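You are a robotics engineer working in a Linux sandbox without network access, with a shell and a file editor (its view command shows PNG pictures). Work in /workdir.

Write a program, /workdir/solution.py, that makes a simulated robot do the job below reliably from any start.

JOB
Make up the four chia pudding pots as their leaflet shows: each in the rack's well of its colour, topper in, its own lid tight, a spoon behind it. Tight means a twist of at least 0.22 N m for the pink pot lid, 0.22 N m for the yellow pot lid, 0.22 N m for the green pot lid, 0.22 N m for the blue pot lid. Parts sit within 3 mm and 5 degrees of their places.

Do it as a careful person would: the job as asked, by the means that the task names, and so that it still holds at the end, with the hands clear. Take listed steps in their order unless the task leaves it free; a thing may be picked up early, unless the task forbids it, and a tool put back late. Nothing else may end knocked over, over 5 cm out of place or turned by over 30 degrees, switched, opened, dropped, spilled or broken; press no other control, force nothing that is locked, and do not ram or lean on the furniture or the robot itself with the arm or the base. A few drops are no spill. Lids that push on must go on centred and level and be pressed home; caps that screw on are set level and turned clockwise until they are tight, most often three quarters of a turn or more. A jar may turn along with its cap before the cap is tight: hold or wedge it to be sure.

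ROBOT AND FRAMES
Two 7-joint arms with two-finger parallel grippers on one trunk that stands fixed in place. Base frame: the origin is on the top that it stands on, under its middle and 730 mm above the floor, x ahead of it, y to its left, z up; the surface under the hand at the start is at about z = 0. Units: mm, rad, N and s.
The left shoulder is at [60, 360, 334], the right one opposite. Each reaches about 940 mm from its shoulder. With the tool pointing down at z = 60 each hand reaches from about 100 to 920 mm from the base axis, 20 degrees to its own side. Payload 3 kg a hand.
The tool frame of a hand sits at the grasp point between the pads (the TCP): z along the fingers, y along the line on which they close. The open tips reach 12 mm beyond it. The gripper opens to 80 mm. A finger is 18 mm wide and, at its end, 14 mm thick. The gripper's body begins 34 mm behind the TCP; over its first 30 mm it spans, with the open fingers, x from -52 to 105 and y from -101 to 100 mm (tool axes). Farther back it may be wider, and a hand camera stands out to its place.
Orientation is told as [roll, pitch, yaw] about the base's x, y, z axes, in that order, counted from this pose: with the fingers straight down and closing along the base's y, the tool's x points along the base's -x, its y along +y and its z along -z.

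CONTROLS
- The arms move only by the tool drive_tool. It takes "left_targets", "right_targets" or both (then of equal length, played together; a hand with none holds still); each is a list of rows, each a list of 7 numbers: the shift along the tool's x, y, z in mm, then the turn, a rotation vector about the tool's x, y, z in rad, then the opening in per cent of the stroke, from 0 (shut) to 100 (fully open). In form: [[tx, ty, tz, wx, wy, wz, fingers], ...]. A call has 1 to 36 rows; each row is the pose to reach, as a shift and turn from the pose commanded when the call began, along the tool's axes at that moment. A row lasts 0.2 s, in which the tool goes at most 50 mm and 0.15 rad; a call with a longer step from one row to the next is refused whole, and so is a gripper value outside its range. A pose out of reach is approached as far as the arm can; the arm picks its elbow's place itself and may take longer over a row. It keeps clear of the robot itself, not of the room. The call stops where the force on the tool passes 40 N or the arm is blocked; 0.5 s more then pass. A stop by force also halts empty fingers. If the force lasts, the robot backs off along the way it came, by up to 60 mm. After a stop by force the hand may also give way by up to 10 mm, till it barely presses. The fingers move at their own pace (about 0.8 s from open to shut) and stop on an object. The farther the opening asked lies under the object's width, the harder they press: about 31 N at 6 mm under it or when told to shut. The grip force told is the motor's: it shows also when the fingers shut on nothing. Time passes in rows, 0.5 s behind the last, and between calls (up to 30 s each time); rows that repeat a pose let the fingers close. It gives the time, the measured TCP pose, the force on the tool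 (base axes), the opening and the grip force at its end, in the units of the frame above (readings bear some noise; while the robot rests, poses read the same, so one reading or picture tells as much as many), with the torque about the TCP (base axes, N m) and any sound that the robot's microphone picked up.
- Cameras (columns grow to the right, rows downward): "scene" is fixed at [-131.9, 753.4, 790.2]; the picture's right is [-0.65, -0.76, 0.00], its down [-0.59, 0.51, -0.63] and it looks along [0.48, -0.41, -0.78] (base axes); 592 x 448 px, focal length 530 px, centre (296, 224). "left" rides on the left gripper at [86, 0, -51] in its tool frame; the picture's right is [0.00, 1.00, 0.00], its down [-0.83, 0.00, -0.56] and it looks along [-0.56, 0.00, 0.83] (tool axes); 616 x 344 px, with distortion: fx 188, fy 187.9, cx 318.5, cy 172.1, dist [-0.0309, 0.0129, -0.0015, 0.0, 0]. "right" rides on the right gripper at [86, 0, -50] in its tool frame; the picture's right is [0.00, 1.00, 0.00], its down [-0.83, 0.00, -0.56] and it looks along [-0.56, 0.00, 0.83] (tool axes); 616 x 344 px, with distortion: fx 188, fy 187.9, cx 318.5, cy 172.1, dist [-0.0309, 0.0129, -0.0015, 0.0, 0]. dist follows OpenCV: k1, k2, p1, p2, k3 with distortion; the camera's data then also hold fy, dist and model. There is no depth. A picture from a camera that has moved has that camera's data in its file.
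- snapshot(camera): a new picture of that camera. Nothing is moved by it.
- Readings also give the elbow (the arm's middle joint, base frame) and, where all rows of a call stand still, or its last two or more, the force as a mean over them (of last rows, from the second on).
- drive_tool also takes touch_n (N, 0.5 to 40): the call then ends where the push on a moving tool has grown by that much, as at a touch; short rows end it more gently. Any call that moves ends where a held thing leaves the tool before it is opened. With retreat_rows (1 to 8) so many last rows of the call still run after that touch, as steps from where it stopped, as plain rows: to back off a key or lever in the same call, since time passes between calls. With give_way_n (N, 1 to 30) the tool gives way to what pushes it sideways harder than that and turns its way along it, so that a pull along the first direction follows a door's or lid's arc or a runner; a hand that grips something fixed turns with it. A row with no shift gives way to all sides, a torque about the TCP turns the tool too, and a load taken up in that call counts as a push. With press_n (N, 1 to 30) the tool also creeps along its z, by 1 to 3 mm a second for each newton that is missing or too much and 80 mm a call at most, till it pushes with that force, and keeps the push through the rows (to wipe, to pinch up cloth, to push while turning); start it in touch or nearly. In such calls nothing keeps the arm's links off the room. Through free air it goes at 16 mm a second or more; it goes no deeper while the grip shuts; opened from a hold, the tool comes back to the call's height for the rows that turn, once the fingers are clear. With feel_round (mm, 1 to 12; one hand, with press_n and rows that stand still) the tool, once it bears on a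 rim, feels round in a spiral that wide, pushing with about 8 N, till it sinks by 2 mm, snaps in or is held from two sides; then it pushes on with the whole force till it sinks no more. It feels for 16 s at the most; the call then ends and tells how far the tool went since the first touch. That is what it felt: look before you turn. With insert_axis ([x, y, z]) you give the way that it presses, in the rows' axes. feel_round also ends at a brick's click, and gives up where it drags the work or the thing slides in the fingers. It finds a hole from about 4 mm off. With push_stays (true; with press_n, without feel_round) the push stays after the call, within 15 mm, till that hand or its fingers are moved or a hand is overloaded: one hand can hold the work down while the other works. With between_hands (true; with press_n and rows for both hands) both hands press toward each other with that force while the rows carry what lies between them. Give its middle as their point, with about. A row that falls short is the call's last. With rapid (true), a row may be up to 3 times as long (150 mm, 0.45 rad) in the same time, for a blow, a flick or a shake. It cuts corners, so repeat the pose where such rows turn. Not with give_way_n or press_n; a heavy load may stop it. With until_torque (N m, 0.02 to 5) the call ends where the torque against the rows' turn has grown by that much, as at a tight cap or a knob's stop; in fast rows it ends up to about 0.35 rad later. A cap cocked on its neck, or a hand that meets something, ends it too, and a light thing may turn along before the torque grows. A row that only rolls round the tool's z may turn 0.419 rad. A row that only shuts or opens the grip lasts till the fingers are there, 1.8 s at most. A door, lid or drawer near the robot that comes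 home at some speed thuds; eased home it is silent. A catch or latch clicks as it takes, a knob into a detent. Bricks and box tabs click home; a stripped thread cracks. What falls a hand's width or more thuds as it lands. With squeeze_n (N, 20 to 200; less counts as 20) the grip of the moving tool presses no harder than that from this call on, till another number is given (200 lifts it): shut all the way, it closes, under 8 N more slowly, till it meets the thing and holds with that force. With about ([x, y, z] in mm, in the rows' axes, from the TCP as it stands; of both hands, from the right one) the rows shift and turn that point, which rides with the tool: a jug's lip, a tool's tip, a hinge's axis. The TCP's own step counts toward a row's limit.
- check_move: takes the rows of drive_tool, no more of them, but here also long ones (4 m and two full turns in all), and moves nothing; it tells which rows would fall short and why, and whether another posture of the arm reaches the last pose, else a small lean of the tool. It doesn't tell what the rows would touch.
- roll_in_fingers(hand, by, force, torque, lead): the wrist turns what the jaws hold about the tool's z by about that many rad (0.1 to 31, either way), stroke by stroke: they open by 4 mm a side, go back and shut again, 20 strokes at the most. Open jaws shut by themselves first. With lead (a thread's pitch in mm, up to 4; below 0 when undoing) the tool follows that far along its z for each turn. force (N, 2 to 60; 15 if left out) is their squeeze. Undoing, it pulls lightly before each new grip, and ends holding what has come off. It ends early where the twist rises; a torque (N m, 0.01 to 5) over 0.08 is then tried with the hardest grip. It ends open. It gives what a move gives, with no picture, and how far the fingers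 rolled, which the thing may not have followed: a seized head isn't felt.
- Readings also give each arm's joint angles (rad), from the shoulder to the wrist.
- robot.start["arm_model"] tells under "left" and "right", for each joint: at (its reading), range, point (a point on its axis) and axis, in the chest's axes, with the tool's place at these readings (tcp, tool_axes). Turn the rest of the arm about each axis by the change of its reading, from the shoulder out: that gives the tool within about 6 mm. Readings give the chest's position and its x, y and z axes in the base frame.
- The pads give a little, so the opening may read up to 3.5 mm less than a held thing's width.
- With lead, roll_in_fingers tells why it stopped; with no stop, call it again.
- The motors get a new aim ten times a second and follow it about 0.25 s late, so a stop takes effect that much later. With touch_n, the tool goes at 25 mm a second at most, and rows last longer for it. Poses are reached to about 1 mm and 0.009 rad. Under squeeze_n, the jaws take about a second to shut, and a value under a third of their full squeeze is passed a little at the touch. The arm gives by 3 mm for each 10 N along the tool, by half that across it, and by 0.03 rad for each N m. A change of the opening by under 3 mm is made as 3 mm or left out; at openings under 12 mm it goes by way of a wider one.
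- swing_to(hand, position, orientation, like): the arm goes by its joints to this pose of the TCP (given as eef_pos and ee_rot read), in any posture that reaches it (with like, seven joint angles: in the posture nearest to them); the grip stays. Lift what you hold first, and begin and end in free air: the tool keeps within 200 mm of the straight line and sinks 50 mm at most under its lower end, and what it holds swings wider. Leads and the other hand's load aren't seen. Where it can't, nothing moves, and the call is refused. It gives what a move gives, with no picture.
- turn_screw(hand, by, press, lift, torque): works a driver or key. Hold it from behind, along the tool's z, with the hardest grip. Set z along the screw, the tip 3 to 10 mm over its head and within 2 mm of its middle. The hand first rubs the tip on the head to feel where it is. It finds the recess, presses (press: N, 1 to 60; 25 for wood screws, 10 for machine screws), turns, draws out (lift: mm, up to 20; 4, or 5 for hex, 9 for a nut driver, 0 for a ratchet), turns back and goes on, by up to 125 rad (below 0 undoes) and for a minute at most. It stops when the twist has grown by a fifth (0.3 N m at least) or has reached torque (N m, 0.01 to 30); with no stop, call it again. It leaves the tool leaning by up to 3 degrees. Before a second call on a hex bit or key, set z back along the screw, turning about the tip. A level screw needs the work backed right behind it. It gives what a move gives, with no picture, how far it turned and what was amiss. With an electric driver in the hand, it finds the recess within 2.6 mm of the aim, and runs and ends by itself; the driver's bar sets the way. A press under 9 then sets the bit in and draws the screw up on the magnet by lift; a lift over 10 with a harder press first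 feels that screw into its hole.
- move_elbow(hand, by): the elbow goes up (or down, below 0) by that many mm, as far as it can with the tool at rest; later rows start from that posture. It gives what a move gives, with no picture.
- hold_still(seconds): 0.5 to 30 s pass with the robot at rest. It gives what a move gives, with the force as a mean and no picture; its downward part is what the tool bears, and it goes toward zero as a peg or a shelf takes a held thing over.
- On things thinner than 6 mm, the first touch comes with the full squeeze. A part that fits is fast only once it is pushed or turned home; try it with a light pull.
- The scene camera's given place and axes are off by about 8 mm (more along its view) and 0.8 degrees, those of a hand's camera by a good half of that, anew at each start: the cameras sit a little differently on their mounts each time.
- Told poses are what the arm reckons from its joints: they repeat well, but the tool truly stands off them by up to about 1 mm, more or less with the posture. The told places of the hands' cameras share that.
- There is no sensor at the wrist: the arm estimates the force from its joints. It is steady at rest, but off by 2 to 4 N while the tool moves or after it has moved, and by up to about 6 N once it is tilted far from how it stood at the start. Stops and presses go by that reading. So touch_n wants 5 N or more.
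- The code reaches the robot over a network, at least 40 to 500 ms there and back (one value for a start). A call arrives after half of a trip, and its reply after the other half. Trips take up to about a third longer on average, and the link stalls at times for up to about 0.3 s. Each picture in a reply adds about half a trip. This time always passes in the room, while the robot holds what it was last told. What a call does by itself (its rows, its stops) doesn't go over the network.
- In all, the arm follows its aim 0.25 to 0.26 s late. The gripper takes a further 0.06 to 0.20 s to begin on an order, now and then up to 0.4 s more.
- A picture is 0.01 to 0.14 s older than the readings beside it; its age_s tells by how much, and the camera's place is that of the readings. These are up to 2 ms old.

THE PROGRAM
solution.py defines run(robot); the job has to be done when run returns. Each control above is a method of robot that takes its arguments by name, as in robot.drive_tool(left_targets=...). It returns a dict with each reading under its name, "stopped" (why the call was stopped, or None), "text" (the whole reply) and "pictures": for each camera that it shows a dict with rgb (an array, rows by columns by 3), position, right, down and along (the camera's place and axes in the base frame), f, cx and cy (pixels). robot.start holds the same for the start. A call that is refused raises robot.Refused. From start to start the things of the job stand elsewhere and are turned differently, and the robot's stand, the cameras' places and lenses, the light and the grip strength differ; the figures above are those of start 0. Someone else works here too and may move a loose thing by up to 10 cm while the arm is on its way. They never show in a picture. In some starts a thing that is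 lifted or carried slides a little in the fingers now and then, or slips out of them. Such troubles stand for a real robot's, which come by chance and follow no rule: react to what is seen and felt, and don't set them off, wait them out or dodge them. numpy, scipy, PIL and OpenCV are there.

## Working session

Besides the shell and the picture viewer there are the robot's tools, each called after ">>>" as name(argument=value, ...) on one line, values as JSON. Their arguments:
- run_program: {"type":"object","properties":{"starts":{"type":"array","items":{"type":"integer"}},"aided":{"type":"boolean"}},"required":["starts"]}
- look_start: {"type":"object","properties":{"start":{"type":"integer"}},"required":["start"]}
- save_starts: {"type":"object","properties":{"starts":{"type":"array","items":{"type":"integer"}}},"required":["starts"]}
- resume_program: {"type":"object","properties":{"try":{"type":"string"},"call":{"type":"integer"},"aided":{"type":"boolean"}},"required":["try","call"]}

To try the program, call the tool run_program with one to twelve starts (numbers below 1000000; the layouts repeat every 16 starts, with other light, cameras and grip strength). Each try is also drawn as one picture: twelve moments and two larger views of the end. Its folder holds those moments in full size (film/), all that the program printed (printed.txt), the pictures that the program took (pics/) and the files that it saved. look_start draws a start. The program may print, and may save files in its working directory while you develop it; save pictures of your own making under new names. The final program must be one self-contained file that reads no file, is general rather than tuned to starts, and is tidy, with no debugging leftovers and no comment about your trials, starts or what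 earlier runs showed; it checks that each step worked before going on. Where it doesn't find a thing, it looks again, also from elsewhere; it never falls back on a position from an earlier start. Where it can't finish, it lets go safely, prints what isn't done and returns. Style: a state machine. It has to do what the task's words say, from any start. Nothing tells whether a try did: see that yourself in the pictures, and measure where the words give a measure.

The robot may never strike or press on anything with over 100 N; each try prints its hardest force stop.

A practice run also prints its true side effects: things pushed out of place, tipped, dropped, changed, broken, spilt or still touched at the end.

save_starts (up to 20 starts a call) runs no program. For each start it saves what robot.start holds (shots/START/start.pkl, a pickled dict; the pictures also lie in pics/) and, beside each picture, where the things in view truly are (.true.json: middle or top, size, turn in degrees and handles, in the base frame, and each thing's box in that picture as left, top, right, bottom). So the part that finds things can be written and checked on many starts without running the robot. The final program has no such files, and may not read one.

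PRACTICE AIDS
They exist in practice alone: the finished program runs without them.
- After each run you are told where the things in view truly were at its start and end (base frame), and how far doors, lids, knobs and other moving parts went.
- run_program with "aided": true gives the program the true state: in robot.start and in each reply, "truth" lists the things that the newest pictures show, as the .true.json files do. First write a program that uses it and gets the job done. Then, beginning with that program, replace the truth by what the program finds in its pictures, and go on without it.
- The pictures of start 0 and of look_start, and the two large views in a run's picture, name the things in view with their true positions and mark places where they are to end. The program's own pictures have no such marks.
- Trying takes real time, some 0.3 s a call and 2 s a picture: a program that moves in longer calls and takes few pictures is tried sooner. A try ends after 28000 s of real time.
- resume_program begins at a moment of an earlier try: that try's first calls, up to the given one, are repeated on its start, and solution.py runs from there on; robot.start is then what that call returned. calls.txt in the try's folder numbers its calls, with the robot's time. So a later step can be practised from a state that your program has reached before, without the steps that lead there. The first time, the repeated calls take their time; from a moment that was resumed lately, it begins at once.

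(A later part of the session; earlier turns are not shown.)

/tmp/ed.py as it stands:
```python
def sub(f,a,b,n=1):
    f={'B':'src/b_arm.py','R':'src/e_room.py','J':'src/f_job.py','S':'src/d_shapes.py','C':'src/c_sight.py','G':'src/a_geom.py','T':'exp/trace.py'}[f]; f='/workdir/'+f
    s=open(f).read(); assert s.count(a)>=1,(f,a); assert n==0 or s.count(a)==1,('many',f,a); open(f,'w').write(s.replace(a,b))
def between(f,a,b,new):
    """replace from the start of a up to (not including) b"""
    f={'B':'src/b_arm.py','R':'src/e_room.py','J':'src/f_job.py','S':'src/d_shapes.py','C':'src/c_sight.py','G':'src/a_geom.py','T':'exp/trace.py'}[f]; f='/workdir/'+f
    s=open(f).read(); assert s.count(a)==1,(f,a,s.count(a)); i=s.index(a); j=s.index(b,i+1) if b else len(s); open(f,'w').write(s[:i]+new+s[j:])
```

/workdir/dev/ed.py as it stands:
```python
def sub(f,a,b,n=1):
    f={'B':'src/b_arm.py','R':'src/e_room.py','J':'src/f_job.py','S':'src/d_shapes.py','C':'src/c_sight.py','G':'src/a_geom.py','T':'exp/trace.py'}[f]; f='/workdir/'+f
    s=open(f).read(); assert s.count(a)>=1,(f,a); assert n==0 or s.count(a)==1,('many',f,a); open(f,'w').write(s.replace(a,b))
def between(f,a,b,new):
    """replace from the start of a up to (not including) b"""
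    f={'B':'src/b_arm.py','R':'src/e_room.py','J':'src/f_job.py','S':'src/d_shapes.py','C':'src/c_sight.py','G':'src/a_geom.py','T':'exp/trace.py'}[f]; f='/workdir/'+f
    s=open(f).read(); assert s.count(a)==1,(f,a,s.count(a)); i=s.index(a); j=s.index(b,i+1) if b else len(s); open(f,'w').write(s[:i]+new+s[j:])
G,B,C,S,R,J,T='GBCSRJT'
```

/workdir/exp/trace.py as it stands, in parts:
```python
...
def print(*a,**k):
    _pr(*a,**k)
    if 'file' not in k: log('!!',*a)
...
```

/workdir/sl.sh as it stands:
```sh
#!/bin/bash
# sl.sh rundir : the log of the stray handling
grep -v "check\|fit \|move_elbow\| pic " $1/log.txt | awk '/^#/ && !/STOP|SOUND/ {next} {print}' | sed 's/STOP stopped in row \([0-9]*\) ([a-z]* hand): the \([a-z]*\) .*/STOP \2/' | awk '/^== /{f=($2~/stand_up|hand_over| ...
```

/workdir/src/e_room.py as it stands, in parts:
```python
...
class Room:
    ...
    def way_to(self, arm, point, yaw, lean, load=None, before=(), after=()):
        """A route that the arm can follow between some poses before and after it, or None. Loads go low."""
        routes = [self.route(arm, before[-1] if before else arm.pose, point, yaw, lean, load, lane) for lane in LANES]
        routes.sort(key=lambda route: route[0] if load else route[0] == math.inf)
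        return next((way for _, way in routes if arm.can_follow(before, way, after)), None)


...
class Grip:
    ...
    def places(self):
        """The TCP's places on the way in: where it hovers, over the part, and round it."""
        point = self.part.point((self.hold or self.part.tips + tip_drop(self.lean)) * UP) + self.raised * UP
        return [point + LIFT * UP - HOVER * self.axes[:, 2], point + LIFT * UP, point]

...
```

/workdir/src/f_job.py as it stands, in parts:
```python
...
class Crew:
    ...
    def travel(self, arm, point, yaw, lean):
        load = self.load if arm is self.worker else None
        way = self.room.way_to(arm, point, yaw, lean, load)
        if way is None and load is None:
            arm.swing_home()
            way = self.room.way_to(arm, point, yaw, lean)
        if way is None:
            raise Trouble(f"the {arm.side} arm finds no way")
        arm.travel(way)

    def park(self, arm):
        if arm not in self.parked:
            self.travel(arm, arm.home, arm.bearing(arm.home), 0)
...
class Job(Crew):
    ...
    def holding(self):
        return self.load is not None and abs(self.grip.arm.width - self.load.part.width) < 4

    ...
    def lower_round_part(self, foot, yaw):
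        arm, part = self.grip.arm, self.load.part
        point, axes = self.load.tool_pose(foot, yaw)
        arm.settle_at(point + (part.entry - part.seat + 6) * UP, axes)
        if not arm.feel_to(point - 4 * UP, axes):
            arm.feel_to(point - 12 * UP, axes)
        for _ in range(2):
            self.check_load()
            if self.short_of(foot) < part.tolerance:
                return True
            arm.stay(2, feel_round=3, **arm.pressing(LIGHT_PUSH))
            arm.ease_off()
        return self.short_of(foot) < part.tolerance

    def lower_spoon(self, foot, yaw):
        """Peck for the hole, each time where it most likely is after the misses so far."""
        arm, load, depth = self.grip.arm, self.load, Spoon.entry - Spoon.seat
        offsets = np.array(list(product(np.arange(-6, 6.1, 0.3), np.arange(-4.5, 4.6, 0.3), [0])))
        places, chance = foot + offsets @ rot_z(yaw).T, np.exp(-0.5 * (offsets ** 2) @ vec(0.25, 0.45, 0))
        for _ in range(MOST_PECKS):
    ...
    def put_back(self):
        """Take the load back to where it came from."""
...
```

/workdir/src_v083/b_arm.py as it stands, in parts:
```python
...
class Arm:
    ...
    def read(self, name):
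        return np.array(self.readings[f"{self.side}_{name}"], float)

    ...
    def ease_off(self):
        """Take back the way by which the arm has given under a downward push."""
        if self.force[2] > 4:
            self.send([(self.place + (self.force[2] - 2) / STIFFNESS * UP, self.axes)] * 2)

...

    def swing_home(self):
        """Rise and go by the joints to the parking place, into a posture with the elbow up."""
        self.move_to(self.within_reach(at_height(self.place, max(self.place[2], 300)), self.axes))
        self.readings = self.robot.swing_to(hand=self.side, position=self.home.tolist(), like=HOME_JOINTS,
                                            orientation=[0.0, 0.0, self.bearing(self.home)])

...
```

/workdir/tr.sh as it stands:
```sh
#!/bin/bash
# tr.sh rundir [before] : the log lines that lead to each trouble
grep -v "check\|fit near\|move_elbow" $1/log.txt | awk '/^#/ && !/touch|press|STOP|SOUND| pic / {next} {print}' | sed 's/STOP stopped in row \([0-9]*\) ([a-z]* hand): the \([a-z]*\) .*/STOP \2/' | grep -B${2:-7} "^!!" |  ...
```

>>> run_program(starts=[1104,1105,1106,1107,1108,1109,1110,1112,1113,1114,1115,1116])

```text
start 1104: the program ran to its end; ended at 1264 s after 691 calls; force stops 0; side effects: none; picture: runs/083_start1104/film.png
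truly, at the start (base frame, mm): white pot rack middle [323.0, 250.0, 20.0], turned -90.0 degrees; pink pudding pot middle [370.0, -64.0, 39.0], turned -104.0 degrees; strawberry topper middle [281.0, -59.0, 13.0], turned 85.0 degrees; bamboo spoon middle [470.0, 319.0, 20.0], turned 90.0 degrees; yellow pudding pot middle [441.0, 415.0, 39.0], turned -78.0 degrees; granola topper middle [213.0, 480.0, 13.0], turned -117.0 degrees; bamboo spoon middle [470.0, 273.0, 20.0], turned 90.0 degrees; green pudding pot middle [310.0, 547.0, 39.0], turned 106.0 degrees; strawberry topper middle [345.0, 470.0, 13.0], turned -93.0 degrees; bamboo spoon middle [471.0, 227.0, 20.0], turned 90.0 degrees; blue pudding pot middle [429.0, 97.0, 39.0], turned -107.0 degrees; granola topper middle [323.0, 11.0, 13.0], turned -89.0 degrees; bamboo spoon middle [471.0, 181.0, 20.0], turned 90.0 degrees; yellow pot lid middle [153.0, 148.0, 14.0], turned -113.0 degrees; green pot lid middle [506.0, -87.0, 14.0], turned 72.0 degrees; blue pot lid middle [460.0, 560.0, 14.0], turned -71.0 degrees
truly, at the end (base frame, mm): white pot rack middle [326.0, 250.0, 20.0], turned -90.0 degrees; pink pudding pot middle [312.0, 379.0, 45.0], turned 31.0 degrees; strawberry topper middle [310.0, 208.0, 84.0], turned -127.0 degrees; bamboo spoon middle [367.0, 293.0, 66.0], turned 90.0 degrees; yellow pudding pot middle [312.0, 293.0, 45.0], turned 91.0 degrees; granola topper middle [311.0, 120.0, 84.0], turned 52.0 degrees; bamboo spoon middle [367.0, 379.0, 66.0], turned 90.0 degrees; green pudding pot middle [310.0, 207.0, 45.0], turned -76.0 degrees; strawberry topper middle [312.0, 380.0, 84.0], turned 103.0 degrees; bamboo spoon middle [366.0, 120.0, 66.0], turned 90.0 degrees; blue pudding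 pot middle [311.0, 120.0, 45.0], turned 153.0 degrees; granola topper middle [312.0, 293.0, 84.0], turned 159.0 degrees; bamboo spoon middle [366.0, 207.0, 66.0], turned 90.0 degrees; pink pot lid middle [312.0, 379.0, 86.0], turned -22.0 degrees; yellow pot lid middle [312.0, 293.0, 86.0], turned 27.0 degrees; green pot lid middle [310.0, 207.0, 86.0], turned -167.0 degrees
All four pots are made up.

start 1105: the program ran to its end; ended at 2003 s after 860 calls; force stops 0; side effects: none; picture: runs/083_start1105/film.png
truly, at the start (base frame, mm): white pot rack middle [334.0, 148.0, 20.0], turned -90.0 degrees; pink pudding pot middle [390.0, -167.0, 39.0], turned -106.0 degrees; strawberry topper middle [110.0, -144.0, 13.0], turned -77.0 degrees; bamboo spoon middle [466.0, 183.0, 20.0], turned 89.0 degrees; yellow pudding pot middle [449.0, 326.0, 39.0], turned -119.0 degrees; granola topper middle [195.0, 371.0, 13.0], turned -103.0 degrees; bamboo spoon middle [465.0, 137.0, 20.0], turned 89.0 degrees; green pudding pot middle [377.0, 461.0, 39.0], turned -89.0 degrees; strawberry topper middle [227.0, 295.0, 13.0], turned -85.0 degrees; bamboo spoon middle [464.0, 91.0, 20.0], turned 89.0 degrees; blue pudding pot middle [478.0, -68.0, 39.0], turned -109.0 degrees; granola topper middle [347.0, -84.0, 13.0], turned -163.0 degrees; bamboo spoon middle [463.0, 45.0, 20.0], turned 89.0 degrees; pink pot lid middle [198.0, 465.0, 14.0], turned -78.0 degrees; yellow pot lid middle [240.0, -107.0, 14.0], turned -66.0 degrees; green pot lid middle [470.0, -173.0, 14.0], turned 0.0 degrees
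truly, at the end (base frame, mm): white pot rack middle [338.0, 142.0, 20.0], turned -90.0 degrees; pink pudding pot middle [324.0, 272.0, 45.0], turned 18.0 degrees; strawberry topper middle [324.0, 100.0, 84.0], turned -173.0 degrees; bamboo spoon middle [379.0, 272.0, 66.0], turned 90.0 degrees; yellow pudding pot middle [323.0, 185.0, 45.0], turned 48.0 degrees; granola topper middle [325.0, 13.0, 84.0], turned 74.0 degrees; bamboo spoon middle [379.0, 186.0, 66.0], turned 90.0 degrees; green pudding pot middle [324.0, 100.0, 45.0], turned 105.0 degrees; strawberry topper middle [324.0, 272.0, 84.0], turned 150.0 degrees; bamboo spoon middle [379.0, 14.0, 66.0], turned 90.0 degrees; blue pudding pot middle [324.0, 13.0, 45.0], turned 70.0 degrees; granola topper middle [322.0, 186.0, 84.0], turned 124.0 degrees; bamboo spoon middle [379.0, 99.0, 66.0], turned 91.0 degrees; pink pot lid middle [324.0, 272.0, 86.0], turned -21.0 degrees; yellow pot lid middle [323.0, 185.0, 86.0], turned -36.0 degrees; green pot lid middle [324.0, 100.0, 86.0], turned -153.0 degrees
All four pots are made up.

start 1106: the program ran to its end; ended at 1631 s after 759 calls; force stops 3, the hardest at 41 N; side effects: none; picture: runs/083_start1106/film.png
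truly, at the start (base frame, mm): white pot rack middle [272.0, 51.0, 20.0], turned -89.0 degrees; pink pudding pot middle [300.0, -273.0, 39.0], turned -83.0 degrees; strawberry topper middle [81.0, -221.0, 13.0], turned -115.0 degrees; bamboo spoon middle [421.0, 119.0, 20.0], turned 90.0 degrees; yellow pudding pot middle [399.0, 185.0, 39.0], turned -94.0 degrees; granola topper middle [50.0, 153.0, 13.0], turned -94.0 degrees; bamboo spoon middle [421.0, 73.0, 20.0], turned 90.0 degrees; green pudding pot middle [270.0, 363.0, 39.0], turned -152.0 degrees; strawberry topper middle [151.0, 137.0, 13.0], turned -80.0 degrees; bamboo spoon middle [421.0, 27.0, 20.0], turned 90.0 degrees; blue pudding pot middle [436.0, -142.0, 39.0], turned -96.0 degrees; granola topper middle [345.0, -196.0, 13.0], turned -92.0 degrees; bamboo spoon middle [421.0, -19.0, 20.0], turned 90.0 degrees; pink pot lid middle [161.0, 250.0, 14.0], turned -168.0 degrees; yellow pot lid middle [199.0, -205.0, 14.0], turned -123.0 degrees; green pot lid middle [458.0, -279.0, 14.0], turned -88.0 degrees
truly, at the end (base frame, mm): white pot rack middle [276.0, 46.0, 20.0], turned -89.0 degrees; pink pudding pot middle [259.0, 175.0, 45.0], turned 89.0 degrees; strawberry topper middle [260.0, 175.0, 84.0], turned 107.0 degrees; bamboo spoon middle [315.0, 175.0, 66.0], turned 91.0 degrees; yellow pudding pot middle [261.0, 89.0, 45.0], turned 150.0 degrees; granola topper middle [263.0, -84.0, 84.0], turned 98.0 degrees; bamboo spoon middle [316.0, 89.0, 66.0], turned 91.0 degrees; green pudding pot middle [261.0, 3.0, 45.0], turned 37.0 degrees; strawberry topper middle [262.0, 4.0, 84.0], turned -111.0 degrees; bamboo spoon middle [317.0, 4.0, 66.0], turned 91.0 degrees; blue pudding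 pot middle [263.0, -84.0, 45.0], turned 129.0 degrees; granola topper middle [261.0, 89.0, 84.0], turned -148.0 degrees; bamboo spoon middle [318.0, -83.0, 66.0], turned 91.0 degrees; pink pot lid middle [259.0, 175.0, 86.0], turned 26.0 degrees; yellow pot lid middle [261.0, 89.0, 86.0], turned -36.0 degrees; green pot lid middle [261.0, 3.0, 86.0], turned 4.0 degrees
blue pot in its well: the fingers closed to 0 mm instead of on the blue pot
All four pots are made up.

start 1107: the program ran to its end; ended at 1415 s after 747 calls; force stops 0; side effects: none; picture: runs/083_start1107/film.png
truly, at the start (base frame, mm): white pot rack middle [323.0, 150.0, 20.0], turned -90.0 degrees; pink pudding pot middle [320.0, -150.0, 39.0], turned -79.0 degrees; bamboo spoon middle [457.0, 176.0, 20.0], turned 89.0 degrees; yellow pudding pot middle [478.0, 306.0, 39.0], turned -102.0 degrees; granola topper middle [164.0, 242.0, 13.0], turned -110.0 degrees; bamboo spoon middle [457.0, 130.0, 20.0], turned 89.0 degrees; green pudding pot middle [326.0, 476.0, 39.0], turned 101.0 degrees; strawberry topper middle [201.0, 332.0, 13.0], turned -74.0 degrees; bamboo spoon middle [456.0, 84.0, 20.0], turned 89.0 degrees; blue pudding pot middle [460.0, -54.0, 39.0], turned -94.0 degrees; granola topper middle [384.0, -67.0, 13.0], turned -101.0 degrees; bamboo spoon middle [456.0, 38.0, 20.0], turned 89.0 degrees; pink pot lid middle [193.0, 431.0, 14.0], turned -27.0 degrees; yellow pot lid middle [230.0, -91.0, 14.0], turned -54.0 degrees; green pot lid middle [514.0, -184.0, 14.0], turned -111.0 degrees; blue pot lid middle [445.0, 406.0, 14.0], turned -114.0 degrees
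truly, at the end (base frame, mm): white pot rack middle [327.0, 149.0, 20.0], turned -90.0 degrees; pink pudding pot middle [312.0, 278.0, 45.0], turned 88.0 degrees; strawberry topper middle [312.0, 107.0, 84.0], turned -131.0 degrees; bamboo spoon middle [367.0, 277.0, 66.0], turned 90.0 degrees; yellow pudding pot middle [312.0, 191.0, 45.0], turned -81.0 degrees; granola topper middle [313.0, 19.0, 84.0], turned -169.0 degrees; bamboo spoon middle [367.0, 192.0, 66.0], turned 90.0 degrees; green pudding pot middle [312.0, 106.0, 45.0], turned -76.0 degrees; strawberry topper middle [311.0, 278.0, 84.0], turned -168.0 degrees; bamboo spoon middle [367.0, 19.0, 66.0], turned 90.0 degrees; blue pudding pot middle [312.0, 19.0, 45.0], turned 138.0 degrees; granola topper middle [312.0, 192.0, 84.0], turned -163.0 degrees; bamboo spoon middle [367.0, 106.0, 66.0], turned 90.0 degrees; pink pot lid middle [312.0, 278.0, 86.0], turned 133.0 degrees; yellow pot lid middle [312.0, 191.0, 86.0], turned 59.0 degrees; green pot lid middle [312.0, 106.0, 86.0], turned 34.0 degrees
All four pots are made up.

start 1108: the program ran to its end; ended at 1356 s after 709 calls; force stops 0; side effects: none; picture: runs/083_start1108/film.png
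truly, at the start (base frame, mm): white pot rack middle [323.0, 350.0, 20.0], turned -90.0 degrees; pink pudding pot middle [392.0, 34.0, 39.0], turned -29.0 degrees; bamboo spoon middle [460.0, 412.0, 20.0], turned 92.0 degrees; yellow pudding pot middle [484.0, 493.0, 39.0], turned -86.0 degrees; granola topper middle [128.0, 526.0, 13.0], turned -92.0 degrees; bamboo spoon middle [461.0, 366.0, 20.0], turned 92.0 degrees; green pudding pot middle [341.0, 666.0, 39.0], turned -91.0 degrees; strawberry topper middle [363.0, 590.0, 13.0], turned -66.0 degrees; bamboo spoon middle [463.0, 320.0, 20.0], turned 92.0 degrees; blue pudding pot middle [444.0, 184.0, 39.0], turned -60.0 degrees; granola topper middle [353.0, 135.0, 13.0], turned -93.0 degrees; bamboo spoon middle [464.0, 274.0, 20.0], turned 92.0 degrees; pink pot lid middle [152.0, 626.0, 14.0], turned -82.0 degrees; yellow pot lid middle [185.0, 243.0, 14.0], turned -100.0 degrees; green pot lid middle [499.0, 51.0, 14.0], turned -70.0 degrees; blue pot lid middle [548.0, 645.0, 14.0], turned -94.0 degrees
truly, at the end (base frame, mm): white pot rack middle [323.0, 353.0, 20.0], turned -90.0 degrees; pink pudding pot middle [308.0, 482.0, 45.0], turned 27.0 degrees; strawberry topper middle [309.0, 310.0, 84.0], turned 40.0 degrees; bamboo spoon middle [364.0, 482.0, 66.0], turned 90.0 degrees; yellow pudding pot middle [309.0, 396.0, 45.0], turned -12.0 degrees; granola topper middle [308.0, 224.0, 84.0], turned 69.0 degrees; bamboo spoon middle [364.0, 395.0, 66.0], turned 90.0 degrees; green pudding pot middle [309.0, 310.0, 45.0], turned 34.0 degrees; strawberry topper middle [308.0, 482.0, 84.0], turned -179.0 degrees; bamboo spoon middle [364.0, 224.0, 66.0], turned 90.0 degrees; blue pudding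 pot middle [309.0, 224.0, 45.0], turned 140.0 degrees; granola topper middle [308.0, 397.0, 84.0], turned -120.0 degrees; bamboo spoon middle [364.0, 310.0, 66.0], turned 90.0 degrees; pink pot lid middle [308.0, 482.0, 86.0], turned 48.0 degrees; yellow pot lid middle [309.0, 396.0, 86.0], turned 106.0 degrees; green pot lid middle [309.0, 310.0, 86.0], turned 87.0 degrees
All four pots are made up.

start 1109: the program ran to its end; ended at 1797 s after 791 calls; force stops 0; side effects: none; picture: runs/083_start1109/film.png
truly, at the start (base frame, mm): white pot rack middle [323.0, 50.0, 20.0], turned -90.0 degrees; pink pudding pot middle [360.0, -259.0, 39.0], turned -105.0 degrees; strawberry topper middle [154.0, -242.0, 13.0], turned -107.0 degrees; bamboo spoon middle [467.0, 124.0, 20.0], turned 83.0 degrees; yellow pudding pot middle [494.0, 216.0, 39.0], turned -113.0 degrees; granola topper middle [186.0, 226.0, 13.0], turned -123.0 degrees; bamboo spoon middle [461.0, 79.0, 20.0], turned 83.0 degrees; green pudding pot middle [347.0, 357.0, 39.0], turned -94.0 degrees; strawberry topper middle [325.0, 285.0, 13.0], turned -90.0 degrees; bamboo spoon middle [456.0, 33.0, 20.0], turned 83.0 degrees; blue pudding pot middle [424.0, -115.0, 39.0], turned -67.0 degrees; granola topper middle [330.0, -174.0, 13.0], turned -86.0 degrees; bamboo spoon middle [450.0, -13.0, 20.0], turned 83.0 degrees; pink pot lid middle [233.0, 368.0, 14.0], turned -80.0 degrees; yellow pot lid middle [219.0, -96.0, 14.0], turned -97.0 degrees; green pot lid middle [552.0, -267.0, 14.0], turned -115.0 degrees
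truly, at the end (base frame, mm): white pot rack middle [326.0, 52.0, 20.0], turned -90.0 degrees; pink pudding pot middle [311.0, 182.0, 45.0], turned 114.0 degrees; strawberry topper middle [310.0, 9.0, 84.0], turned 141.0 degrees; bamboo spoon middle [366.0, 182.0, 66.0], turned 90.0 degrees; yellow pudding pot middle [310.0, 96.0, 45.0], turned -155.0 degrees; granola topper middle [311.0, -78.0, 84.0], turned 121.0 degrees; bamboo spoon middle [366.0, 96.0, 66.0], turned 90.0 degrees; green pudding pot middle [310.0, 10.0, 45.0], turned -17.0 degrees; strawberry topper middle [311.0, 181.0, 84.0], turned 178.0 degrees; bamboo spoon middle [366.0, -77.0, 66.0], turned 90.0 degrees; blue pudding pot middle [311.0, -77.0, 45.0], turned 39.0 degrees; granola topper middle [311.0, 96.0, 84.0], turned 176.0 degrees; bamboo spoon middle [366.0, 9.0, 66.0], turned 90.0 degrees; pink pot lid middle [311.0, 182.0, 86.0], turned 31.0 degrees; yellow pot lid middle [310.0, 96.0, 86.0], turned 111.0 degrees; green pot lid middle [310.0, 10.0, 86.0], turned 75.0 degrees
blue pot in its well: the right arm was stopped on its way (stopped in row 4 (right hand): the held thing left the tool; the commanded pose is now the measured one)
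All four pots are made up.

start 1110: the program ran to its end; ended at 1479 s after 793 calls; force stops 1, the hardest at 40 N; side effects: none; picture: runs/083_start1110/film.png
truly, at the start (base frame, mm): white pot rack middle [314.0, 152.0, 20.0], turned -91.0 degrees; pink pudding pot middle [346.0, -153.0, 39.0], turned -79.0 degrees; strawberry topper middle [169.0, -140.0, 13.0], turned 91.0 degrees; bamboo spoon middle [473.0, 204.0, 20.0], turned 88.0 degrees; yellow pudding pot middle [491.0, 304.0, 39.0], turned -74.0 degrees; granola topper middle [181.0, 267.0, 13.0], turned -94.0 degrees; bamboo spoon middle [471.0, 158.0, 20.0], turned 88.0 degrees; green pudding pot middle [393.0, 454.0, 39.0], turned -62.0 degrees; strawberry topper middle [313.0, 403.0, 13.0], turned -90.0 degrees; bamboo spoon middle [469.0, 112.0, 20.0], turned 88.0 degrees; blue pudding pot middle [501.0, -45.0, 39.0], turned -92.0 degrees; granola topper middle [330.0, -73.0, 13.0], turned -92.0 degrees; bamboo spoon middle [467.0, 66.0, 20.0], turned 88.0 degrees; pink pot lid middle [212.0, 469.0, 14.0], turned -92.0 degrees; yellow pot lid middle [164.0, -46.0, 14.0], turned -73.0 degrees; green pot lid middle [477.0, -152.0, 14.0], turned -85.0 degrees
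truly, at the end (base frame, mm): white pot rack middle [316.0, 150.0, 20.0], turned -91.0 degrees; pink pudding pot middle [303.0, 280.0, 45.0], turned 89.0 degrees; strawberry topper middle [300.0, 107.0, 84.0], turned -75.0 degrees; bamboo spoon middle [358.0, 278.0, 66.0], turned 87.0 degrees; yellow pudding pot middle [302.0, 194.0, 45.0], turned -67.0 degrees; granola topper middle [299.0, 20.0, 84.0], turned 81.0 degrees; bamboo spoon middle [357.0, 192.0, 66.0], turned 88.0 degrees; green pudding pot middle [301.0, 107.0, 45.0], turned 76.0 degrees; strawberry topper middle [304.0, 280.0, 84.0], turned 117.0 degrees; bamboo spoon middle [354.0, 20.0, 66.0], turned 89.0 degrees; blue pudding pot middle [298.0, 20.0, 45.0], turned 44.0 degrees; granola topper middle [301.0, 194.0, 84.0], turned -122.0 degrees; bamboo spoon middle [356.0, 107.0, 66.0], turned 89.0 degrees; pink pot lid middle [303.0, 280.0, 86.0], turned -1.0 degrees; yellow pot lid middle [302.0, 194.0, 86.0], turned 31.0 degrees; green pot lid middle [301.0, 107.0, 86.0], turned 42.0 degrees
green lid on: the left arm was stopped on its way (stopped in row 4 (left hand): the held thing left the tool; the commanded pose is now the measured one)
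All four pots are made up.

start 1112: the program ran to its end; ended at 2235 s after 1109 calls; force stops 0; side effects: none; picture: runs/083_start1112/film.png
truly, at the start (base frame, mm): white pot rack middle [323.0, 250.0, 20.0], turned -90.0 degrees; pink pudding pot middle [333.0, -55.0, 39.0], turned -93.0 degrees; strawberry topper middle [139.0, -22.0, 13.0], turned -114.0 degrees; bamboo spoon middle [464.0, 313.0, 20.0], turned 89.0 degrees; yellow pudding pot middle [499.0, 389.0, 39.0], turned -93.0 degrees; granola topper middle [210.0, 349.0, 13.0], turned -27.0 degrees; bamboo spoon middle [464.0, 267.0, 20.0], turned 89.0 degrees; green pudding pot middle [428.0, 444.0, 39.0], turned -93.0 degrees; strawberry topper middle [343.0, 480.0, 13.0], turned -103.0 degrees; bamboo spoon middle [463.0, 221.0, 20.0], turned 89.0 degrees; blue pudding pot middle [453.0, 59.0, 39.0], turned -117.0 degrees; granola topper middle [365.0, 27.0, 13.0], turned -86.0 degrees; bamboo spoon middle [462.0, 175.0, 20.0], turned 89.0 degrees; yellow pot lid middle [195.0, 131.0, 14.0], turned -103.0 degrees; green pot lid middle [548.0, -56.0, 14.0], turned -83.0 degrees; blue pot lid middle [520.0, 567.0, 14.0], turned -63.0 degrees
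truly, at the end (base frame, mm): white pot rack middle [326.0, 251.0, 20.0], turned -90.0 degrees; pink pudding pot middle [311.0, 380.0, 45.0], turned -126.0 degrees; strawberry topper middle [311.0, 381.0, 84.0], turned 160.0 degrees; bamboo spoon middle [367.0, 293.0, 66.0], turned 90.0 degrees; yellow pudding pot middle [312.0, 294.0, 45.0], turned -54.0 degrees; granola topper middle [312.0, 122.0, 84.0], turned 11.0 degrees; bamboo spoon middle [367.0, 122.0, 66.0], turned 91.0 degrees; green pudding pot middle [312.0, 208.0, 45.0], turned 114.0 degrees; strawberry topper middle [312.0, 208.0, 84.0], turned 73.0 degrees; bamboo spoon middle [366.0, 380.0, 66.0], turned 90.0 degrees; blue pudding pot middle [312.0, 122.0, 45.0], turned 134.0 degrees; granola topper middle [312.0, 295.0, 84.0], turned 162.0 degrees; bamboo spoon middle [367.0, 208.0, 66.0], turned 91.0 degrees; pink pot lid middle [311.0, 380.0, 86.0], turned -156.0 degrees; yellow pot lid middle [312.0, 294.0, 86.0], turned 119.0 degrees; green pot lid middle [312.0, 208.0, 86.0], turned 16.0 degrees
pink pot in its well: the left arm was stopped on its way (stopped in row 4 (left hand): the held thing left the tool; the commanded pose is now the measured one)
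Looking round: the right arm was stopped on its way (stopped in row 4 (right hand): the held thing left the tool; the commanded pose is now the measured one)
pink pot in its well: the left arm was stopped on its way (stopped in row 16 (left hand): the arm was blocked (arm near the robot's body); the commanded pose is now the measured one)
pink pot in its well: the part has not been found
pink pot in its well: the left arm was stopped on its way (stopped in row 16 (left hand): the arm was blocked (arm near the robot's body); the commanded pose is now the measured one)
pink pot in its well: the part has not been found
pink pot in its well: the left arm was stopped on its way (stopped in row 15 (left hand): the arm was blocked (arm near the robot's body); the commanded pose is now the measured one)
pink pot in its well: the part has not been found
pink pot in its well: the left arm was stopped on its way (stopped in row 16 (left hand): the arm was blocked (arm near the robot's body); the commanded pose is now the measured one)
All four pots are made up.

start 1113: the program ran to its end; ended at 1482 s after 782 calls; force stops 0; side effects: none; picture: runs/083_start1113/film.png
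truly, at the start (base frame, mm): white pot rack middle [323.0, 350.0, 20.0], turned -90.0 degrees; pink pudding pot middle [393.0, 56.0, 39.0], turned -93.0 degrees; strawberry topper middle [95.0, 103.0, 13.0], turned -115.0 degrees; bamboo spoon middle [467.0, 411.0, 20.0], turned 90.0 degrees; yellow pudding pot middle [473.0, 572.0, 39.0], turned -122.0 degrees; granola topper middle [161.0, 510.0, 13.0], turned -113.0 degrees; bamboo spoon middle [467.0, 365.0, 20.0], turned 90.0 degrees; green pudding pot middle [327.0, 662.0, 39.0], turned -92.0 degrees; strawberry topper middle [321.0, 572.0, 13.0], turned -73.0 degrees; bamboo spoon middle [467.0, 319.0, 20.0], turned 90.0 degrees; blue pudding pot middle [492.0, 148.0, 39.0], turned -75.0 degrees; granola topper middle [332.0, 136.0, 13.0], turned -86.0 degrees; bamboo spoon middle [467.0, 273.0, 20.0], turned 90.0 degrees; pink pot lid middle [176.0, 628.0, 14.0], turned 97.0 degrees; yellow pot lid middle [184.0, 216.0, 14.0], turned -72.0 degrees; green pot lid middle [555.0, 43.0, 14.0], turned -69.0 degrees
truly, at the end (base frame, mm): white pot rack middle [326.0, 354.0, 20.0], turned -91.0 degrees; pink pudding pot middle [312.0, 483.0, 45.0], turned -97.0 degrees; strawberry topper middle [312.0, 311.0, 84.0], turned 110.0 degrees; bamboo spoon middle [368.0, 483.0, 66.0], turned 90.0 degrees; yellow pudding pot middle [312.0, 398.0, 45.0], turned 65.0 degrees; granola topper middle [310.0, 224.0, 84.0], turned 43.0 degrees; bamboo spoon middle [367.0, 396.0, 66.0], turned 90.0 degrees; green pudding pot middle [311.0, 311.0, 45.0], turned 17.0 degrees; strawberry topper middle [312.0, 483.0, 84.0], turned 152.0 degrees; bamboo spoon middle [365.0, 225.0, 66.0], turned 90.0 degrees; blue pudding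 pot middle [311.0, 225.0, 45.0], turned -31.0 degrees; granola topper middle [311.0, 397.0, 84.0], turned -89.0 degrees; bamboo spoon middle [366.0, 311.0, 66.0], turned 89.0 degrees; pink pot lid middle [312.0, 483.0, 86.0], turned -135.0 degrees; yellow pot lid middle [312.0, 398.0, 86.0], turned 137.0 degrees; green pot lid middle [311.0, 311.0, 86.0], turned 158.0 degrees
All four pots are made up.

start 1114: the program ran to its end; ended at 1465 s after 800 calls; force stops 0; side effects: none; picture: runs/083_start1114/film.png
truly, at the start (base frame, mm): white pot rack middle [323.0, 350.0, 20.0], turned -90.0 degrees; pink pudding pot middle [345.0, 40.0, 39.0], turned -95.0 degrees; bamboo spoon middle [468.0, 425.0, 20.0], turned 86.0 degrees; yellow pudding pot middle [500.0, 568.0, 39.0], turned -99.0 degrees; granola topper middle [174.0, 485.0, 13.0], turned -77.0 degrees; bamboo spoon middle [465.0, 379.0, 20.0], turned 86.0 degrees; green pudding pot middle [365.0, 651.0, 39.0], turned -70.0 degrees; strawberry topper middle [232.0, 578.0, 13.0], turned -88.0 degrees; bamboo spoon middle [463.0, 334.0, 20.0], turned 86.0 degrees; blue pudding pot middle [462.0, 134.0, 39.0], turned -60.0 degrees; granola topper middle [361.0, 118.0, 13.0], turned -88.0 degrees; bamboo spoon middle [460.0, 288.0, 20.0], turned 86.0 degrees; pink pot lid middle [117.0, 635.0, 14.0], turned -112.0 degrees; yellow pot lid middle [127.0, 205.0, 14.0], turned -118.0 degrees; green pot lid middle [554.0, 29.0, 14.0], turned -93.0 degrees; blue pot lid middle [468.0, 659.0, 14.0], turned 104.0 degrees
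truly, at the end (base frame, mm): white pot rack middle [326.0, 351.0, 20.0], turned -90.0 degrees; pink pudding pot middle [311.0, 481.0, 45.0], turned 60.0 degrees; strawberry topper middle [311.0, 309.0, 84.0], turned 35.0 degrees; bamboo spoon middle [366.0, 394.0, 66.0], turned 90.0 degrees; yellow pudding pot middle [311.0, 395.0, 45.0], turned -1.0 degrees; granola topper middle [311.0, 223.0, 84.0], turned 44.0 degrees; bamboo spoon middle [365.0, 222.0, 66.0], turned 90.0 degrees; green pudding pot middle [311.0, 308.0, 45.0], turned 105.0 degrees; strawberry topper middle [312.0, 481.0, 84.0], turned 119.0 degrees; bamboo spoon middle [366.0, 308.0, 66.0], turned 90.0 degrees; blue pudding pot middle [310.0, 223.0, 45.0], turned 161.0 degrees; granola topper middle [311.0, 394.0, 84.0], turned -160.0 degrees; bamboo spoon middle [367.0, 479.0, 66.0], turned 90.0 degrees; pink pot lid middle [311.0, 481.0, 86.0], turned -14.0 degrees; yellow pot lid middle [311.0, 395.0, 86.0], turned 42.0 degrees; green pot lid middle [311.0, 308.0, 86.0], turned -174.0 degrees
pink pot in its well: the fingers met something beside the pink pot
blue lid on: the hand cannot bring the blue lid to its place
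All four pots are made up.

start 1115: the program ran to its end; ended at 1452 s after 715 calls; force stops 0; side effects: none; picture: runs/083_start1115/film.png
truly, at the start (base frame, mm): white pot rack middle [323.0, 50.0, 20.0], turned -90.0 degrees; pink pudding pot middle [399.0, -269.0, 39.0], turned -103.0 degrees; strawberry topper middle [299.0, -242.0, 13.0], turned -85.0 degrees; bamboo spoon middle [452.0, 131.0, 20.0], turned 91.0 degrees; yellow pudding pot middle [483.0, 208.0, 39.0], turned -77.0 degrees; granola topper middle [214.0, 127.0, 13.0], turned -107.0 degrees; bamboo spoon middle [453.0, 85.0, 20.0], turned 91.0 degrees; green pudding pot middle [306.0, 354.0, 39.0], turned 125.0 degrees; strawberry topper middle [370.0, 268.0, 13.0], turned -77.0 degrees; bamboo spoon middle [454.0, 39.0, 20.0], turned 91.0 degrees; blue pudding pot middle [441.0, -111.0, 39.0], turned -83.0 degrees; granola topper middle [336.0, -167.0, 13.0], turned -87.0 degrees; bamboo spoon middle [454.0, -7.0, 20.0], turned 91.0 degrees; pink pot lid middle [180.0, 259.0, 14.0], turned 25.0 degrees; yellow pot lid middle [185.0, -93.0, 14.0], turned -70.0 degrees; green pot lid middle [482.0, -194.0, 14.0], turned -88.0 degrees
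truly, at the end (base frame, mm): white pot rack middle [323.0, 51.0, 20.0], turned -90.0 degrees; pink pudding pot middle [310.0, 180.0, 45.0], turned -158.0 degrees; strawberry topper middle [307.0, 9.0, 84.0], turned 54.0 degrees; bamboo spoon middle [364.0, 94.0, 66.0], turned 90.0 degrees; yellow pudding pot middle [308.0, 95.0, 45.0], turned 151.0 degrees; granola topper middle [307.0, -78.0, 84.0], turned 109.0 degrees; bamboo spoon middle [365.0, 180.0, 66.0], turned 90.0 degrees; green pudding pot middle [307.0, 9.0, 45.0], turned -36.0 degrees; strawberry topper middle [309.0, 180.0, 84.0], turned -141.0 degrees; bamboo spoon middle [364.0, 9.0, 66.0], turned 89.0 degrees; blue pudding pot middle [308.0, -78.0, 45.0], turned 152.0 degrees; granola topper middle [308.0, 94.0, 84.0], turned -142.0 degrees; bamboo spoon middle [363.0, -78.0, 66.0], turned 90.0 degrees; pink pot lid middle [310.0, 180.0, 86.0], turned -161.0 degrees; yellow pot lid middle [308.0, 95.0, 86.0], turned 80.0 degrees; green pot lid middle [307.0, 9.0, 86.0], turned 53.0 degrees
pink pot in its well: the fingers met something beside the pink pot
All four pots are made up.

start 1116: the program ran to its end; ended at 1508 s after 703 calls; force stops 0; side effects: none; picture: runs/083_start1116/film.png
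truly, at the start (base frame, mm): white pot rack middle [336.0, 51.0, 20.0], turned -90.0 degrees; pink pudding pot middle [381.0, -257.0, 39.0], turned -86.0 degrees; strawberry topper middle [133.0, -224.0, 13.0], turned -61.0 degrees; bamboo spoon middle [471.0, 119.0, 20.0], turned 90.0 degrees; yellow pudding pot middle [483.0, 253.0, 39.0], turned -95.0 degrees; granola topper middle [184.0, 194.0, 13.0], turned -105.0 degrees; bamboo spoon middle [471.0, 73.0, 20.0], turned 90.0 degrees; green pudding pot middle [347.0, 352.0, 39.0], turned -102.0 degrees; strawberry topper middle [329.0, 271.0, 13.0], turned -79.0 degrees; bamboo spoon middle [471.0, 27.0, 20.0], turned 90.0 degrees; blue pudding pot middle [462.0, -135.0, 39.0], turned -97.0 degrees; granola topper middle [319.0, -165.0, 13.0], turned -95.0 degrees; bamboo spoon middle [471.0, -19.0, 20.0], turned 90.0 degrees; pink pot lid middle [193.0, 352.0, 14.0], turned -54.0 degrees; yellow pot lid middle [206.0, -96.0, 14.0], turned 174.0 degrees; green pot lid middle [504.0, -256.0, 14.0], turned -96.0 degrees
truly, at the end (base frame, mm): white pot rack middle [337.0, 51.0, 20.0], turned -91.0 degrees; pink pudding pot middle [325.0, 180.0, 45.0], turned 132.0 degrees; strawberry topper middle [321.0, 9.0, 84.0], turned -177.0 degrees; bamboo spoon middle [378.0, 93.0, 66.0], turned 89.0 degrees; yellow pudding pot middle [323.0, 95.0, 45.0], turned -151.0 degrees; granola topper middle [320.0, -78.0, 84.0], turned -130.0 degrees; bamboo spoon middle [379.0, 179.0, 66.0], turned 89.0 degrees; green pudding pot middle [321.0, 9.0, 45.0], turned -28.0 degrees; strawberry topper middle [325.0, 180.0, 84.0], turned 79.0 degrees; bamboo spoon middle [376.0, 8.0, 66.0], turned 89.0 degrees; blue pudding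 pot middle [320.0, -78.0, 45.0], turned 179.0 degrees; granola topper middle [323.0, 95.0, 84.0], turned 98.0 degrees; bamboo spoon middle [375.0, -78.0, 66.0], turned 89.0 degrees; pink pot lid middle [325.0, 180.0, 86.0], turned 137.0 degrees; yellow pot lid middle [323.0, 95.0, 86.0], turned -31.0 degrees; green pot lid middle [321.0, 9.0, 86.0], turned 22.0 degrees
All four pots are made up.
```

```bash
cd /workdir; W=150 ./sl.sh runs/083_start1112 | head -24; ./tr.sh runs/083_start1112 5 | sed -n '14,34p'
```

```text
== lay_down 
#59 r8 t149 [240.9  -0.2  30.6] [80.  39.7] F [ 1.7  2.6 -0.5] Mz 0.03 w50.0 touch_n=7.0 STOP force
#60 r2 t150 [240.7  -0.1  30.6] [80.  39.7] F [ 1.9  3.3 -0.3] Mz -0.01 w50.0 touch_n=7.0 STOP force
#61 r2 t151 [240.8   0.1  30.6] [80.  39.7] F [1.9 3.3 0.1] Mz 0.02 w50.0 touch_n=7.0 STOP force
!! pink pot in its well: the left arm was stopped on its way (stopped in row 4 (left hand): the held thing left the tool; the commanded pose is now th
   look_at [307.7 378.9  -8.9] tilt 0.6 sup 0.53
   find_astray True [('pink pot', array([ 335.8, -103.3,   41.6]), 62, -87)]
   find_astray True [('pink pot', array([ 335.8, -102.6,   40.6]), 62, -86)]
   approach right pink pot [333.3 -68.2  22.5] cost 36 yaw 94 lean 0 hold 60.0+0 tilt 0
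#145 r4 t350 [ 336.8 -121.6  145.7] [94.2 -0.2] F [0.9 0.1 0.3] Mz 0.20 w36.4 STOP held
!! Looking round: the right arm was stopped on its way (stopped in row 4 (right hand): the held thing left the tool; the commanded pose is now the mea
   find_astray True [('pink pot', array([303.5, -31.9,  27.7]), 93, 106)]
   find_astray True [('pink pot', array([303.5, -30.5,  25.4]), 90, 106)]
   approach left pink pot [314.1 -68.   25.2] cost 36 yaw 286 lean -12 hold 39.0+8 tilt -10
== lay_down 
   measure_load [-35.8   0.1  16.4] lean 67.7
!! pink pot in its well: the left arm was stopped on its way (stopped in row 16 (left hand): the arm was blocked (arm near the robot's body); the comm
!! pink pot in its well: the part has not been found
#347 l17 t773 [438.9 308.4 173.9] [148.   28.6] F [ 1.1 -0.2 -2. ] Mz -0.21 w80.0 STOP arm
!! pink pot in its well: the left arm was stopped on its way (stopped in row 16 (left hand): the arm was blocked (arm near the robot's body); the comm
!! pink pot in its well: the part has not been found
#379 l17 t851 [439.4 310.8 174.7] [149.1  28.5] F [-0.1  0.1 -1.3] Mz -0.16 w80.0 STOP arm
!! pink pot in its well: the left arm was stopped on its way (stopped in row 15 (left hand): the arm was blocked (arm near the robot's body); the comm
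!! pink pot in its well: the part has not been found
--
#308 pic 52
   fit pink pot [308.4 378.9   6. ] d [0. 0. 0.] tilt 0.0 sup 0.00 n 0
   look_at None
#313 pic 53
#315 l17 t698 [439.  309.3 175.2] [148.1  28.6] F [-0.1  0.6 -0.8] Mz -0.31 w80.0 STOP arm
!! pink pot in its well: the left arm was stopped on its way (stopped in row 16 (left hand): the arm was blocked (arm near the robot's 
--
   fit granola topper [239.7  -1.1   0. ] d [-0.3 -1.1  0. ] tilt 0.0 sup 0.96 n 276
== stand_up pink pot in its well
== make_room 
STATE 339
== fetch pink pot in its well
!! pink pot in its well: the part has not been found
== release pink pot in its well
#345 pic 58
#347 l17 t773 [438.9 308.4 173.9] [148.   28.6] F [ 1.1 -0.2 -2. ] Mz -0.21 w80.0 STOP arm
!! pink pot in its well: the left arm was stopped on its way (stopped in row 16 (left hand): the arm was blocked (arm near the robot's 
--
   fit granola topper [239.8  -0.9   0. ] d [0.1 0.2 0. ] tilt 0.0 sup 0.93 n 268
== stand_up pink pot in its well
```

```bash
cd /workdir; ./tr.sh runs/083_start1114 7 | head -17;  ./tr.sh runs/083_start1115 7 | head -8
```

```text
   approach left pink pot [344.9  40.4   0. ] cost 8 yaw 270 lean 8 hold None+0 tilt 0
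#53 pic 10
   fit pink pot [344.9  41.2   0. ] d [-0.   0.7  0. ] tilt 0.0 sup 0.70 n 46
#55 l16 t139 [344.5  40.7  93.2] [-89.9   8. ] F [-0.8  0.6 -0.5] Mz 0.04 w72.1 touch_n=9
#56 l8 t140 [345.2  40.6  90.8] [-89.9   8. ] F [-1.2  1.1 -0.5] Mz 0.02 w72.1 touch_n=7.0 STOP force
#57 l8 t141 [345.5  40.3  90.8] [-89.9   8. ] F [ 1.3 -0.5  0.3] Mz 0.01 w72.1 touch_n=7.0 STOP force
#58 l8 t142 [345.3  41.1  90.8] [-90.2   8. ] F [0.5 0.5 2.6] Mz -0.01 w72.1 touch_n=7.0 STOP force
!! pink pot in its well: the fingers met something beside the pink pot
--
   approach left blue lid [468.2 659.6   0. ] cost 17 yaw 210 lean 32 hold None+0 tilt 0
#491 pic 56
   fit blue lid [468.3 659.7   0. ] d [0.1 0.1 0. ] tilt 0.0 sup 0.93 n 112
   fit blue lid [468.6 659.9  27.5] d [0.3 0.2 0. ] tilt 180.0 sup 0.48 n 58
#493 l16 t902 [467.6 659.7  51.9] [-150.    31.7] F [-1.1 -1.8  0.8] Mz 0.11 w80.1 touch_n=9
#494 l8 t904 [469.7 661.5  21.5] [-150.    31.7] F [-1.  -0.4  2.9] Mz 0.11 w80.1 touch_n=7.0
== insert blue lid on
!! blue lid on: the hand cannot bring the blue lid to its place
   approach right pink pot [ 398.3 -269.4    0. ] cost 20 yaw 90 lean 48 hold None+0 tilt 0
#54 pic 10
   fit pink pot [ 399.4 -268.6    0. ] d [1.2 0.8 0. ] tilt 0.0 sup 0.97 n 60
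#56 r16 t137 [ 399.1 -268.1   94.9] [89.9 48.2] F [ 1.1 -0.8 -0.5] Mz -0.01 w72.0 touch_n=9
#57 r8 t139 [ 399.9 -268.1   76.3] [90.1 48. ] F [2.2 0.3 0.2] Mz -0.01 w72.2 touch_n=7.0 STOP force
#58 r4 t140 [ 400.  -268.4   76.1] [90.  48.1] F [ 1.6  0.6 -0.6] Mz -0.06 w72.0 touch_n=7.0 STOP force
#59 r4 t141 [ 400.  -268.1   76.1] [90.  48.1] F [2.  0.5 0.2] Mz -0.13 w72.0 touch_n=7.0 STOP force
!! pink pot in its well: the fingers met something beside the pink pot
```

```bash
cd /workdir; for s in 1114 1115; do grep "approach .* pink pot" runs/083_start$s/log.txt | cut -c1-100; done; sed -n '/approach left pink pot \[314.1/,/^STATE 339/p' runs/083_start1112/log.txt | grep "^==\|^!!\|^STATE\|pink pot\|find_astray\|STOP\| pic " | cut -c1-125 | awk '/ pic /{printf "%s ",$3;next}{print}' | head -70
```

```text
   approach left pink pot [344.9  40.4   0. ] cost 8 yaw 270 lean 8 hold None+0 tilt 0
   approach left pink pot [282.9  26.8   0. ] cost 33 yaw 130 lean 16 hold None+0 tilt 0
   approach right pink pot [ 398.3 -269.4    0. ] cost 20 yaw 90 lean 48 hold None+0 tilt 0
   approach left pink pot [ 453.7 -272.3    0. ] cost 9 yaw 270 lean 0 hold None+0 tilt 0
   approach left pink pot [314.1 -68.   25.2] cost 36 yaw 286 lean -12 hold 39.0+8 tilt -10
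36    fit pink pot [313.  -69.3  25.2] d [-1.1 -1.2  0. ] tilt 89.7 sup 0.85 n 82
== lay_down 
37    fit pink pot [96.1 86.7 34.8] d [0. 0. 0.] tilt 10.0 sup 0.00 n 0
   fit pink pot [96.1 86.7 29.8] d [0. 0. 0.] tilt 10.0 sup 0.00 n 0
   fit pink pot [96.1 86.6 24.8] d [0. 0. 0.] tilt 10.0 sup 0.00 n 0
   fit pink pot [96.1 86.6 19.8] d [0. 0. 0.] tilt 10.0 sup 0.00 n 0
38    fit pink pot [90. 90.  0.] d [0. 0. 0.] tilt 0.0 sup 0.00 n 0
== stand_up 
== make_room 
STATE 211
== fetch yellow pot in its well
39 == insert yellow pot in its well
40 #230 l7 t543 [308.2 292.1  70.9] [-20.1  32.3] F [-0.8  0.2 -1.2] Mz 0.00 w53.4 touch_n=7.0 STOP stopped in row 7 (left hand)
41 == check yellow pot in its well
42 43 STATE 246
== fetch green pot in its well
44 == insert green pot in its well
45 #266 l7 t624 [308.9 206.8  68.9] [-40.    7.2] F [ 0.2  0.2 -3.1] Mz -0.07 w53.2 touch_n=7.0 STOP stopped in row 7 (left hand
46 STATE 269
== fetch blue pot in its well
47 == insert blue pot in its well
48 #285 l7 t648 [309.  120.6  68.5] [-40.   -0.4] F [ 0.8 -0.1 -1.8] Mz -0.25 w53.4 touch_n=7.0 STOP stopped in row 7 (left hand
49 STATE 288
== fetch pink pot in its well
   approach left pink pot [90. 90.  0.] cost 17 yaw 350 lean 40 hold None+0 tilt 0
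50    fit pink pot [98.6 85.4  0. ] d [ 8.6 -4.6  0. ] tilt 0.0 sup 0.88 n 56
== insert pink pot in its well
51    fit pink pot [308.1 378.   66.5] d [0. 0. 0.] tilt 0.4 sup 0.00 n 0
   fit pink pot [308.1 378.   61.5] d [0. 0. 0.] tilt 0.4 sup 0.00 n 0
   fit pink pot [308.1 378.1  56.5] d [0. 0. 0.] tilt 0.4 sup 0.00 n 0
   fit pink pot [308.1 378.1  51.5] d [0. 0. 0.] tilt 0.4 sup 0.00 n 0
#305 l7 t679 [308.3 379.3  71.5] [40.3 39.8] F [ 0.8 -0.4  1.5] Mz -0.11 w53.4 touch_n=7.0 STOP stopped in row 7 (left hand):
52    fit pink pot [308.4 378.9   6. ] d [0. 0. 0.] tilt 0.0 sup 0.00 n 0
== check pink pot in its well
53 #315 l17 t698 [439.  309.3 175.2] [148.1  28.6] F [-0.1  0.6 -0.8] Mz -0.31 w80.0 STOP stopped in row 16 (left hand): the arm
!! pink pot in its well: the left arm was stopped on its way (stopped in row 16 (left hand): the arm was blocked (arm near th
== look_round pink pot in its well
54 55 56 57 == stand_up pink pot in its well
== make_room 
STATE 339
```

```bash
cd /workdir; python3 - <<'E'
exec(open('/workdir/dev/ed.py').read())
sub(B,'''    def swing_home(self):''','''    def arrives(self, way):
        """Try a route, if there is one. Tells whether the hand has come to its end."""
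        try:
            if way:
                self.travel(way)
        except Trouble as trouble:
            print(f"Going another way: {trouble}")
            return False
        return bool(way)

    def swing_home(self):''')
sub(J,'''                way = self.room.way_to(arm, point, yaw, lean)
                if way:
                    arm.travel(way)
                    yaws.append(yaw)
''','''                if arm.arrives(self.room.way_to(arm, point, yaw, lean)):
                    yaws.append(yaw)
''')
sub(J,'''            if way:
                arm.travel(way)
                return sweep
''','''            if arm.arrives(way):
                return sweep
''')
sub(J,'''        arm.ease_off()
        if self.holding():
            self.put_back()
        else:
            if self.grip and not self.suspect:
                self.room.barred.append((self.grip.places()[-1], self.grip.axes))
            self.load = None
''','''        arm.ease_off()
        if self.grip and (self.holding() or not self.suspect):
            self.room.barred.append((self.grip.places()[-1], self.grip.axes))
        if self.holding():
            self.put_back()
        else:
            self.load = None
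''')
E
for s in runs/083_start11*; do echo -n "$(basename $s | cut -c10-): "; grep "look_at \[" $s/log.txt | tail -8 | awk '{gsub(/[][]/," "); printf "%s ", $4}'; echo; done; grep -c "SOUND" runs/083_start11*/log.txt | tr '\n' ' '; grep -h "SOUND" runs/083_start11*/log.txt | sed 's/.*SOUND//' | sort | uniq -c
```

```text
1104: 72. 6. 72. 6.4 72.7 6.9 72.9 6.7 
1105: 72.1 6. 72.2 6.3 72.4 7. 72.8 7.1 
1106: 72. 5.4 72. 6.1 72.4 6.7 72.3 5.8 
1107: 72.3 6. 72.4 6.6 72.5 6.4 72.4 6.7 
1108: 72.4 6.3 72.5 7. 72.6 7. 72.2 8. 
1109: 72. 5.6 72.1 5.6 71.7 5.7 72.1 6. 
1110: 72.6 5.9 71.9 7.4 71.9 6.6 72. 6. 
1112: 72.8 8. 72.6 6.8 72.2 6.7 72.3 6. 
1113: 71.9 6.4 72.4 6.5 71.9 6. 72.3 7.3 
1114: 72. 6.5 71.2 6. 71.7 6.1 72.4 7.3 
1115: 72. 5.7 71.8 5.9 71.8 6.1 71.9 5.5 
1116: 72.3 5.6 72.2 5.4 71.8 6. 72. 5.6 
runs/083_start1104/log.txt:0 runs/083_start1105/log.txt:0 runs/083_start1106/log.txt:0 runs/083_start1107/log.txt:0 runs/083_start1108/log.txt:0 runs/083_start1109/log.txt:0 runs/083_start1110/log.txt:0 runs/083_start1112/log.txt:0 runs/083_start1113/log.txt:0 runs/083_start1114/log.txt:0 runs/083_start1115/log.txt:0 runs/083_start1116/log.txt:0 
```

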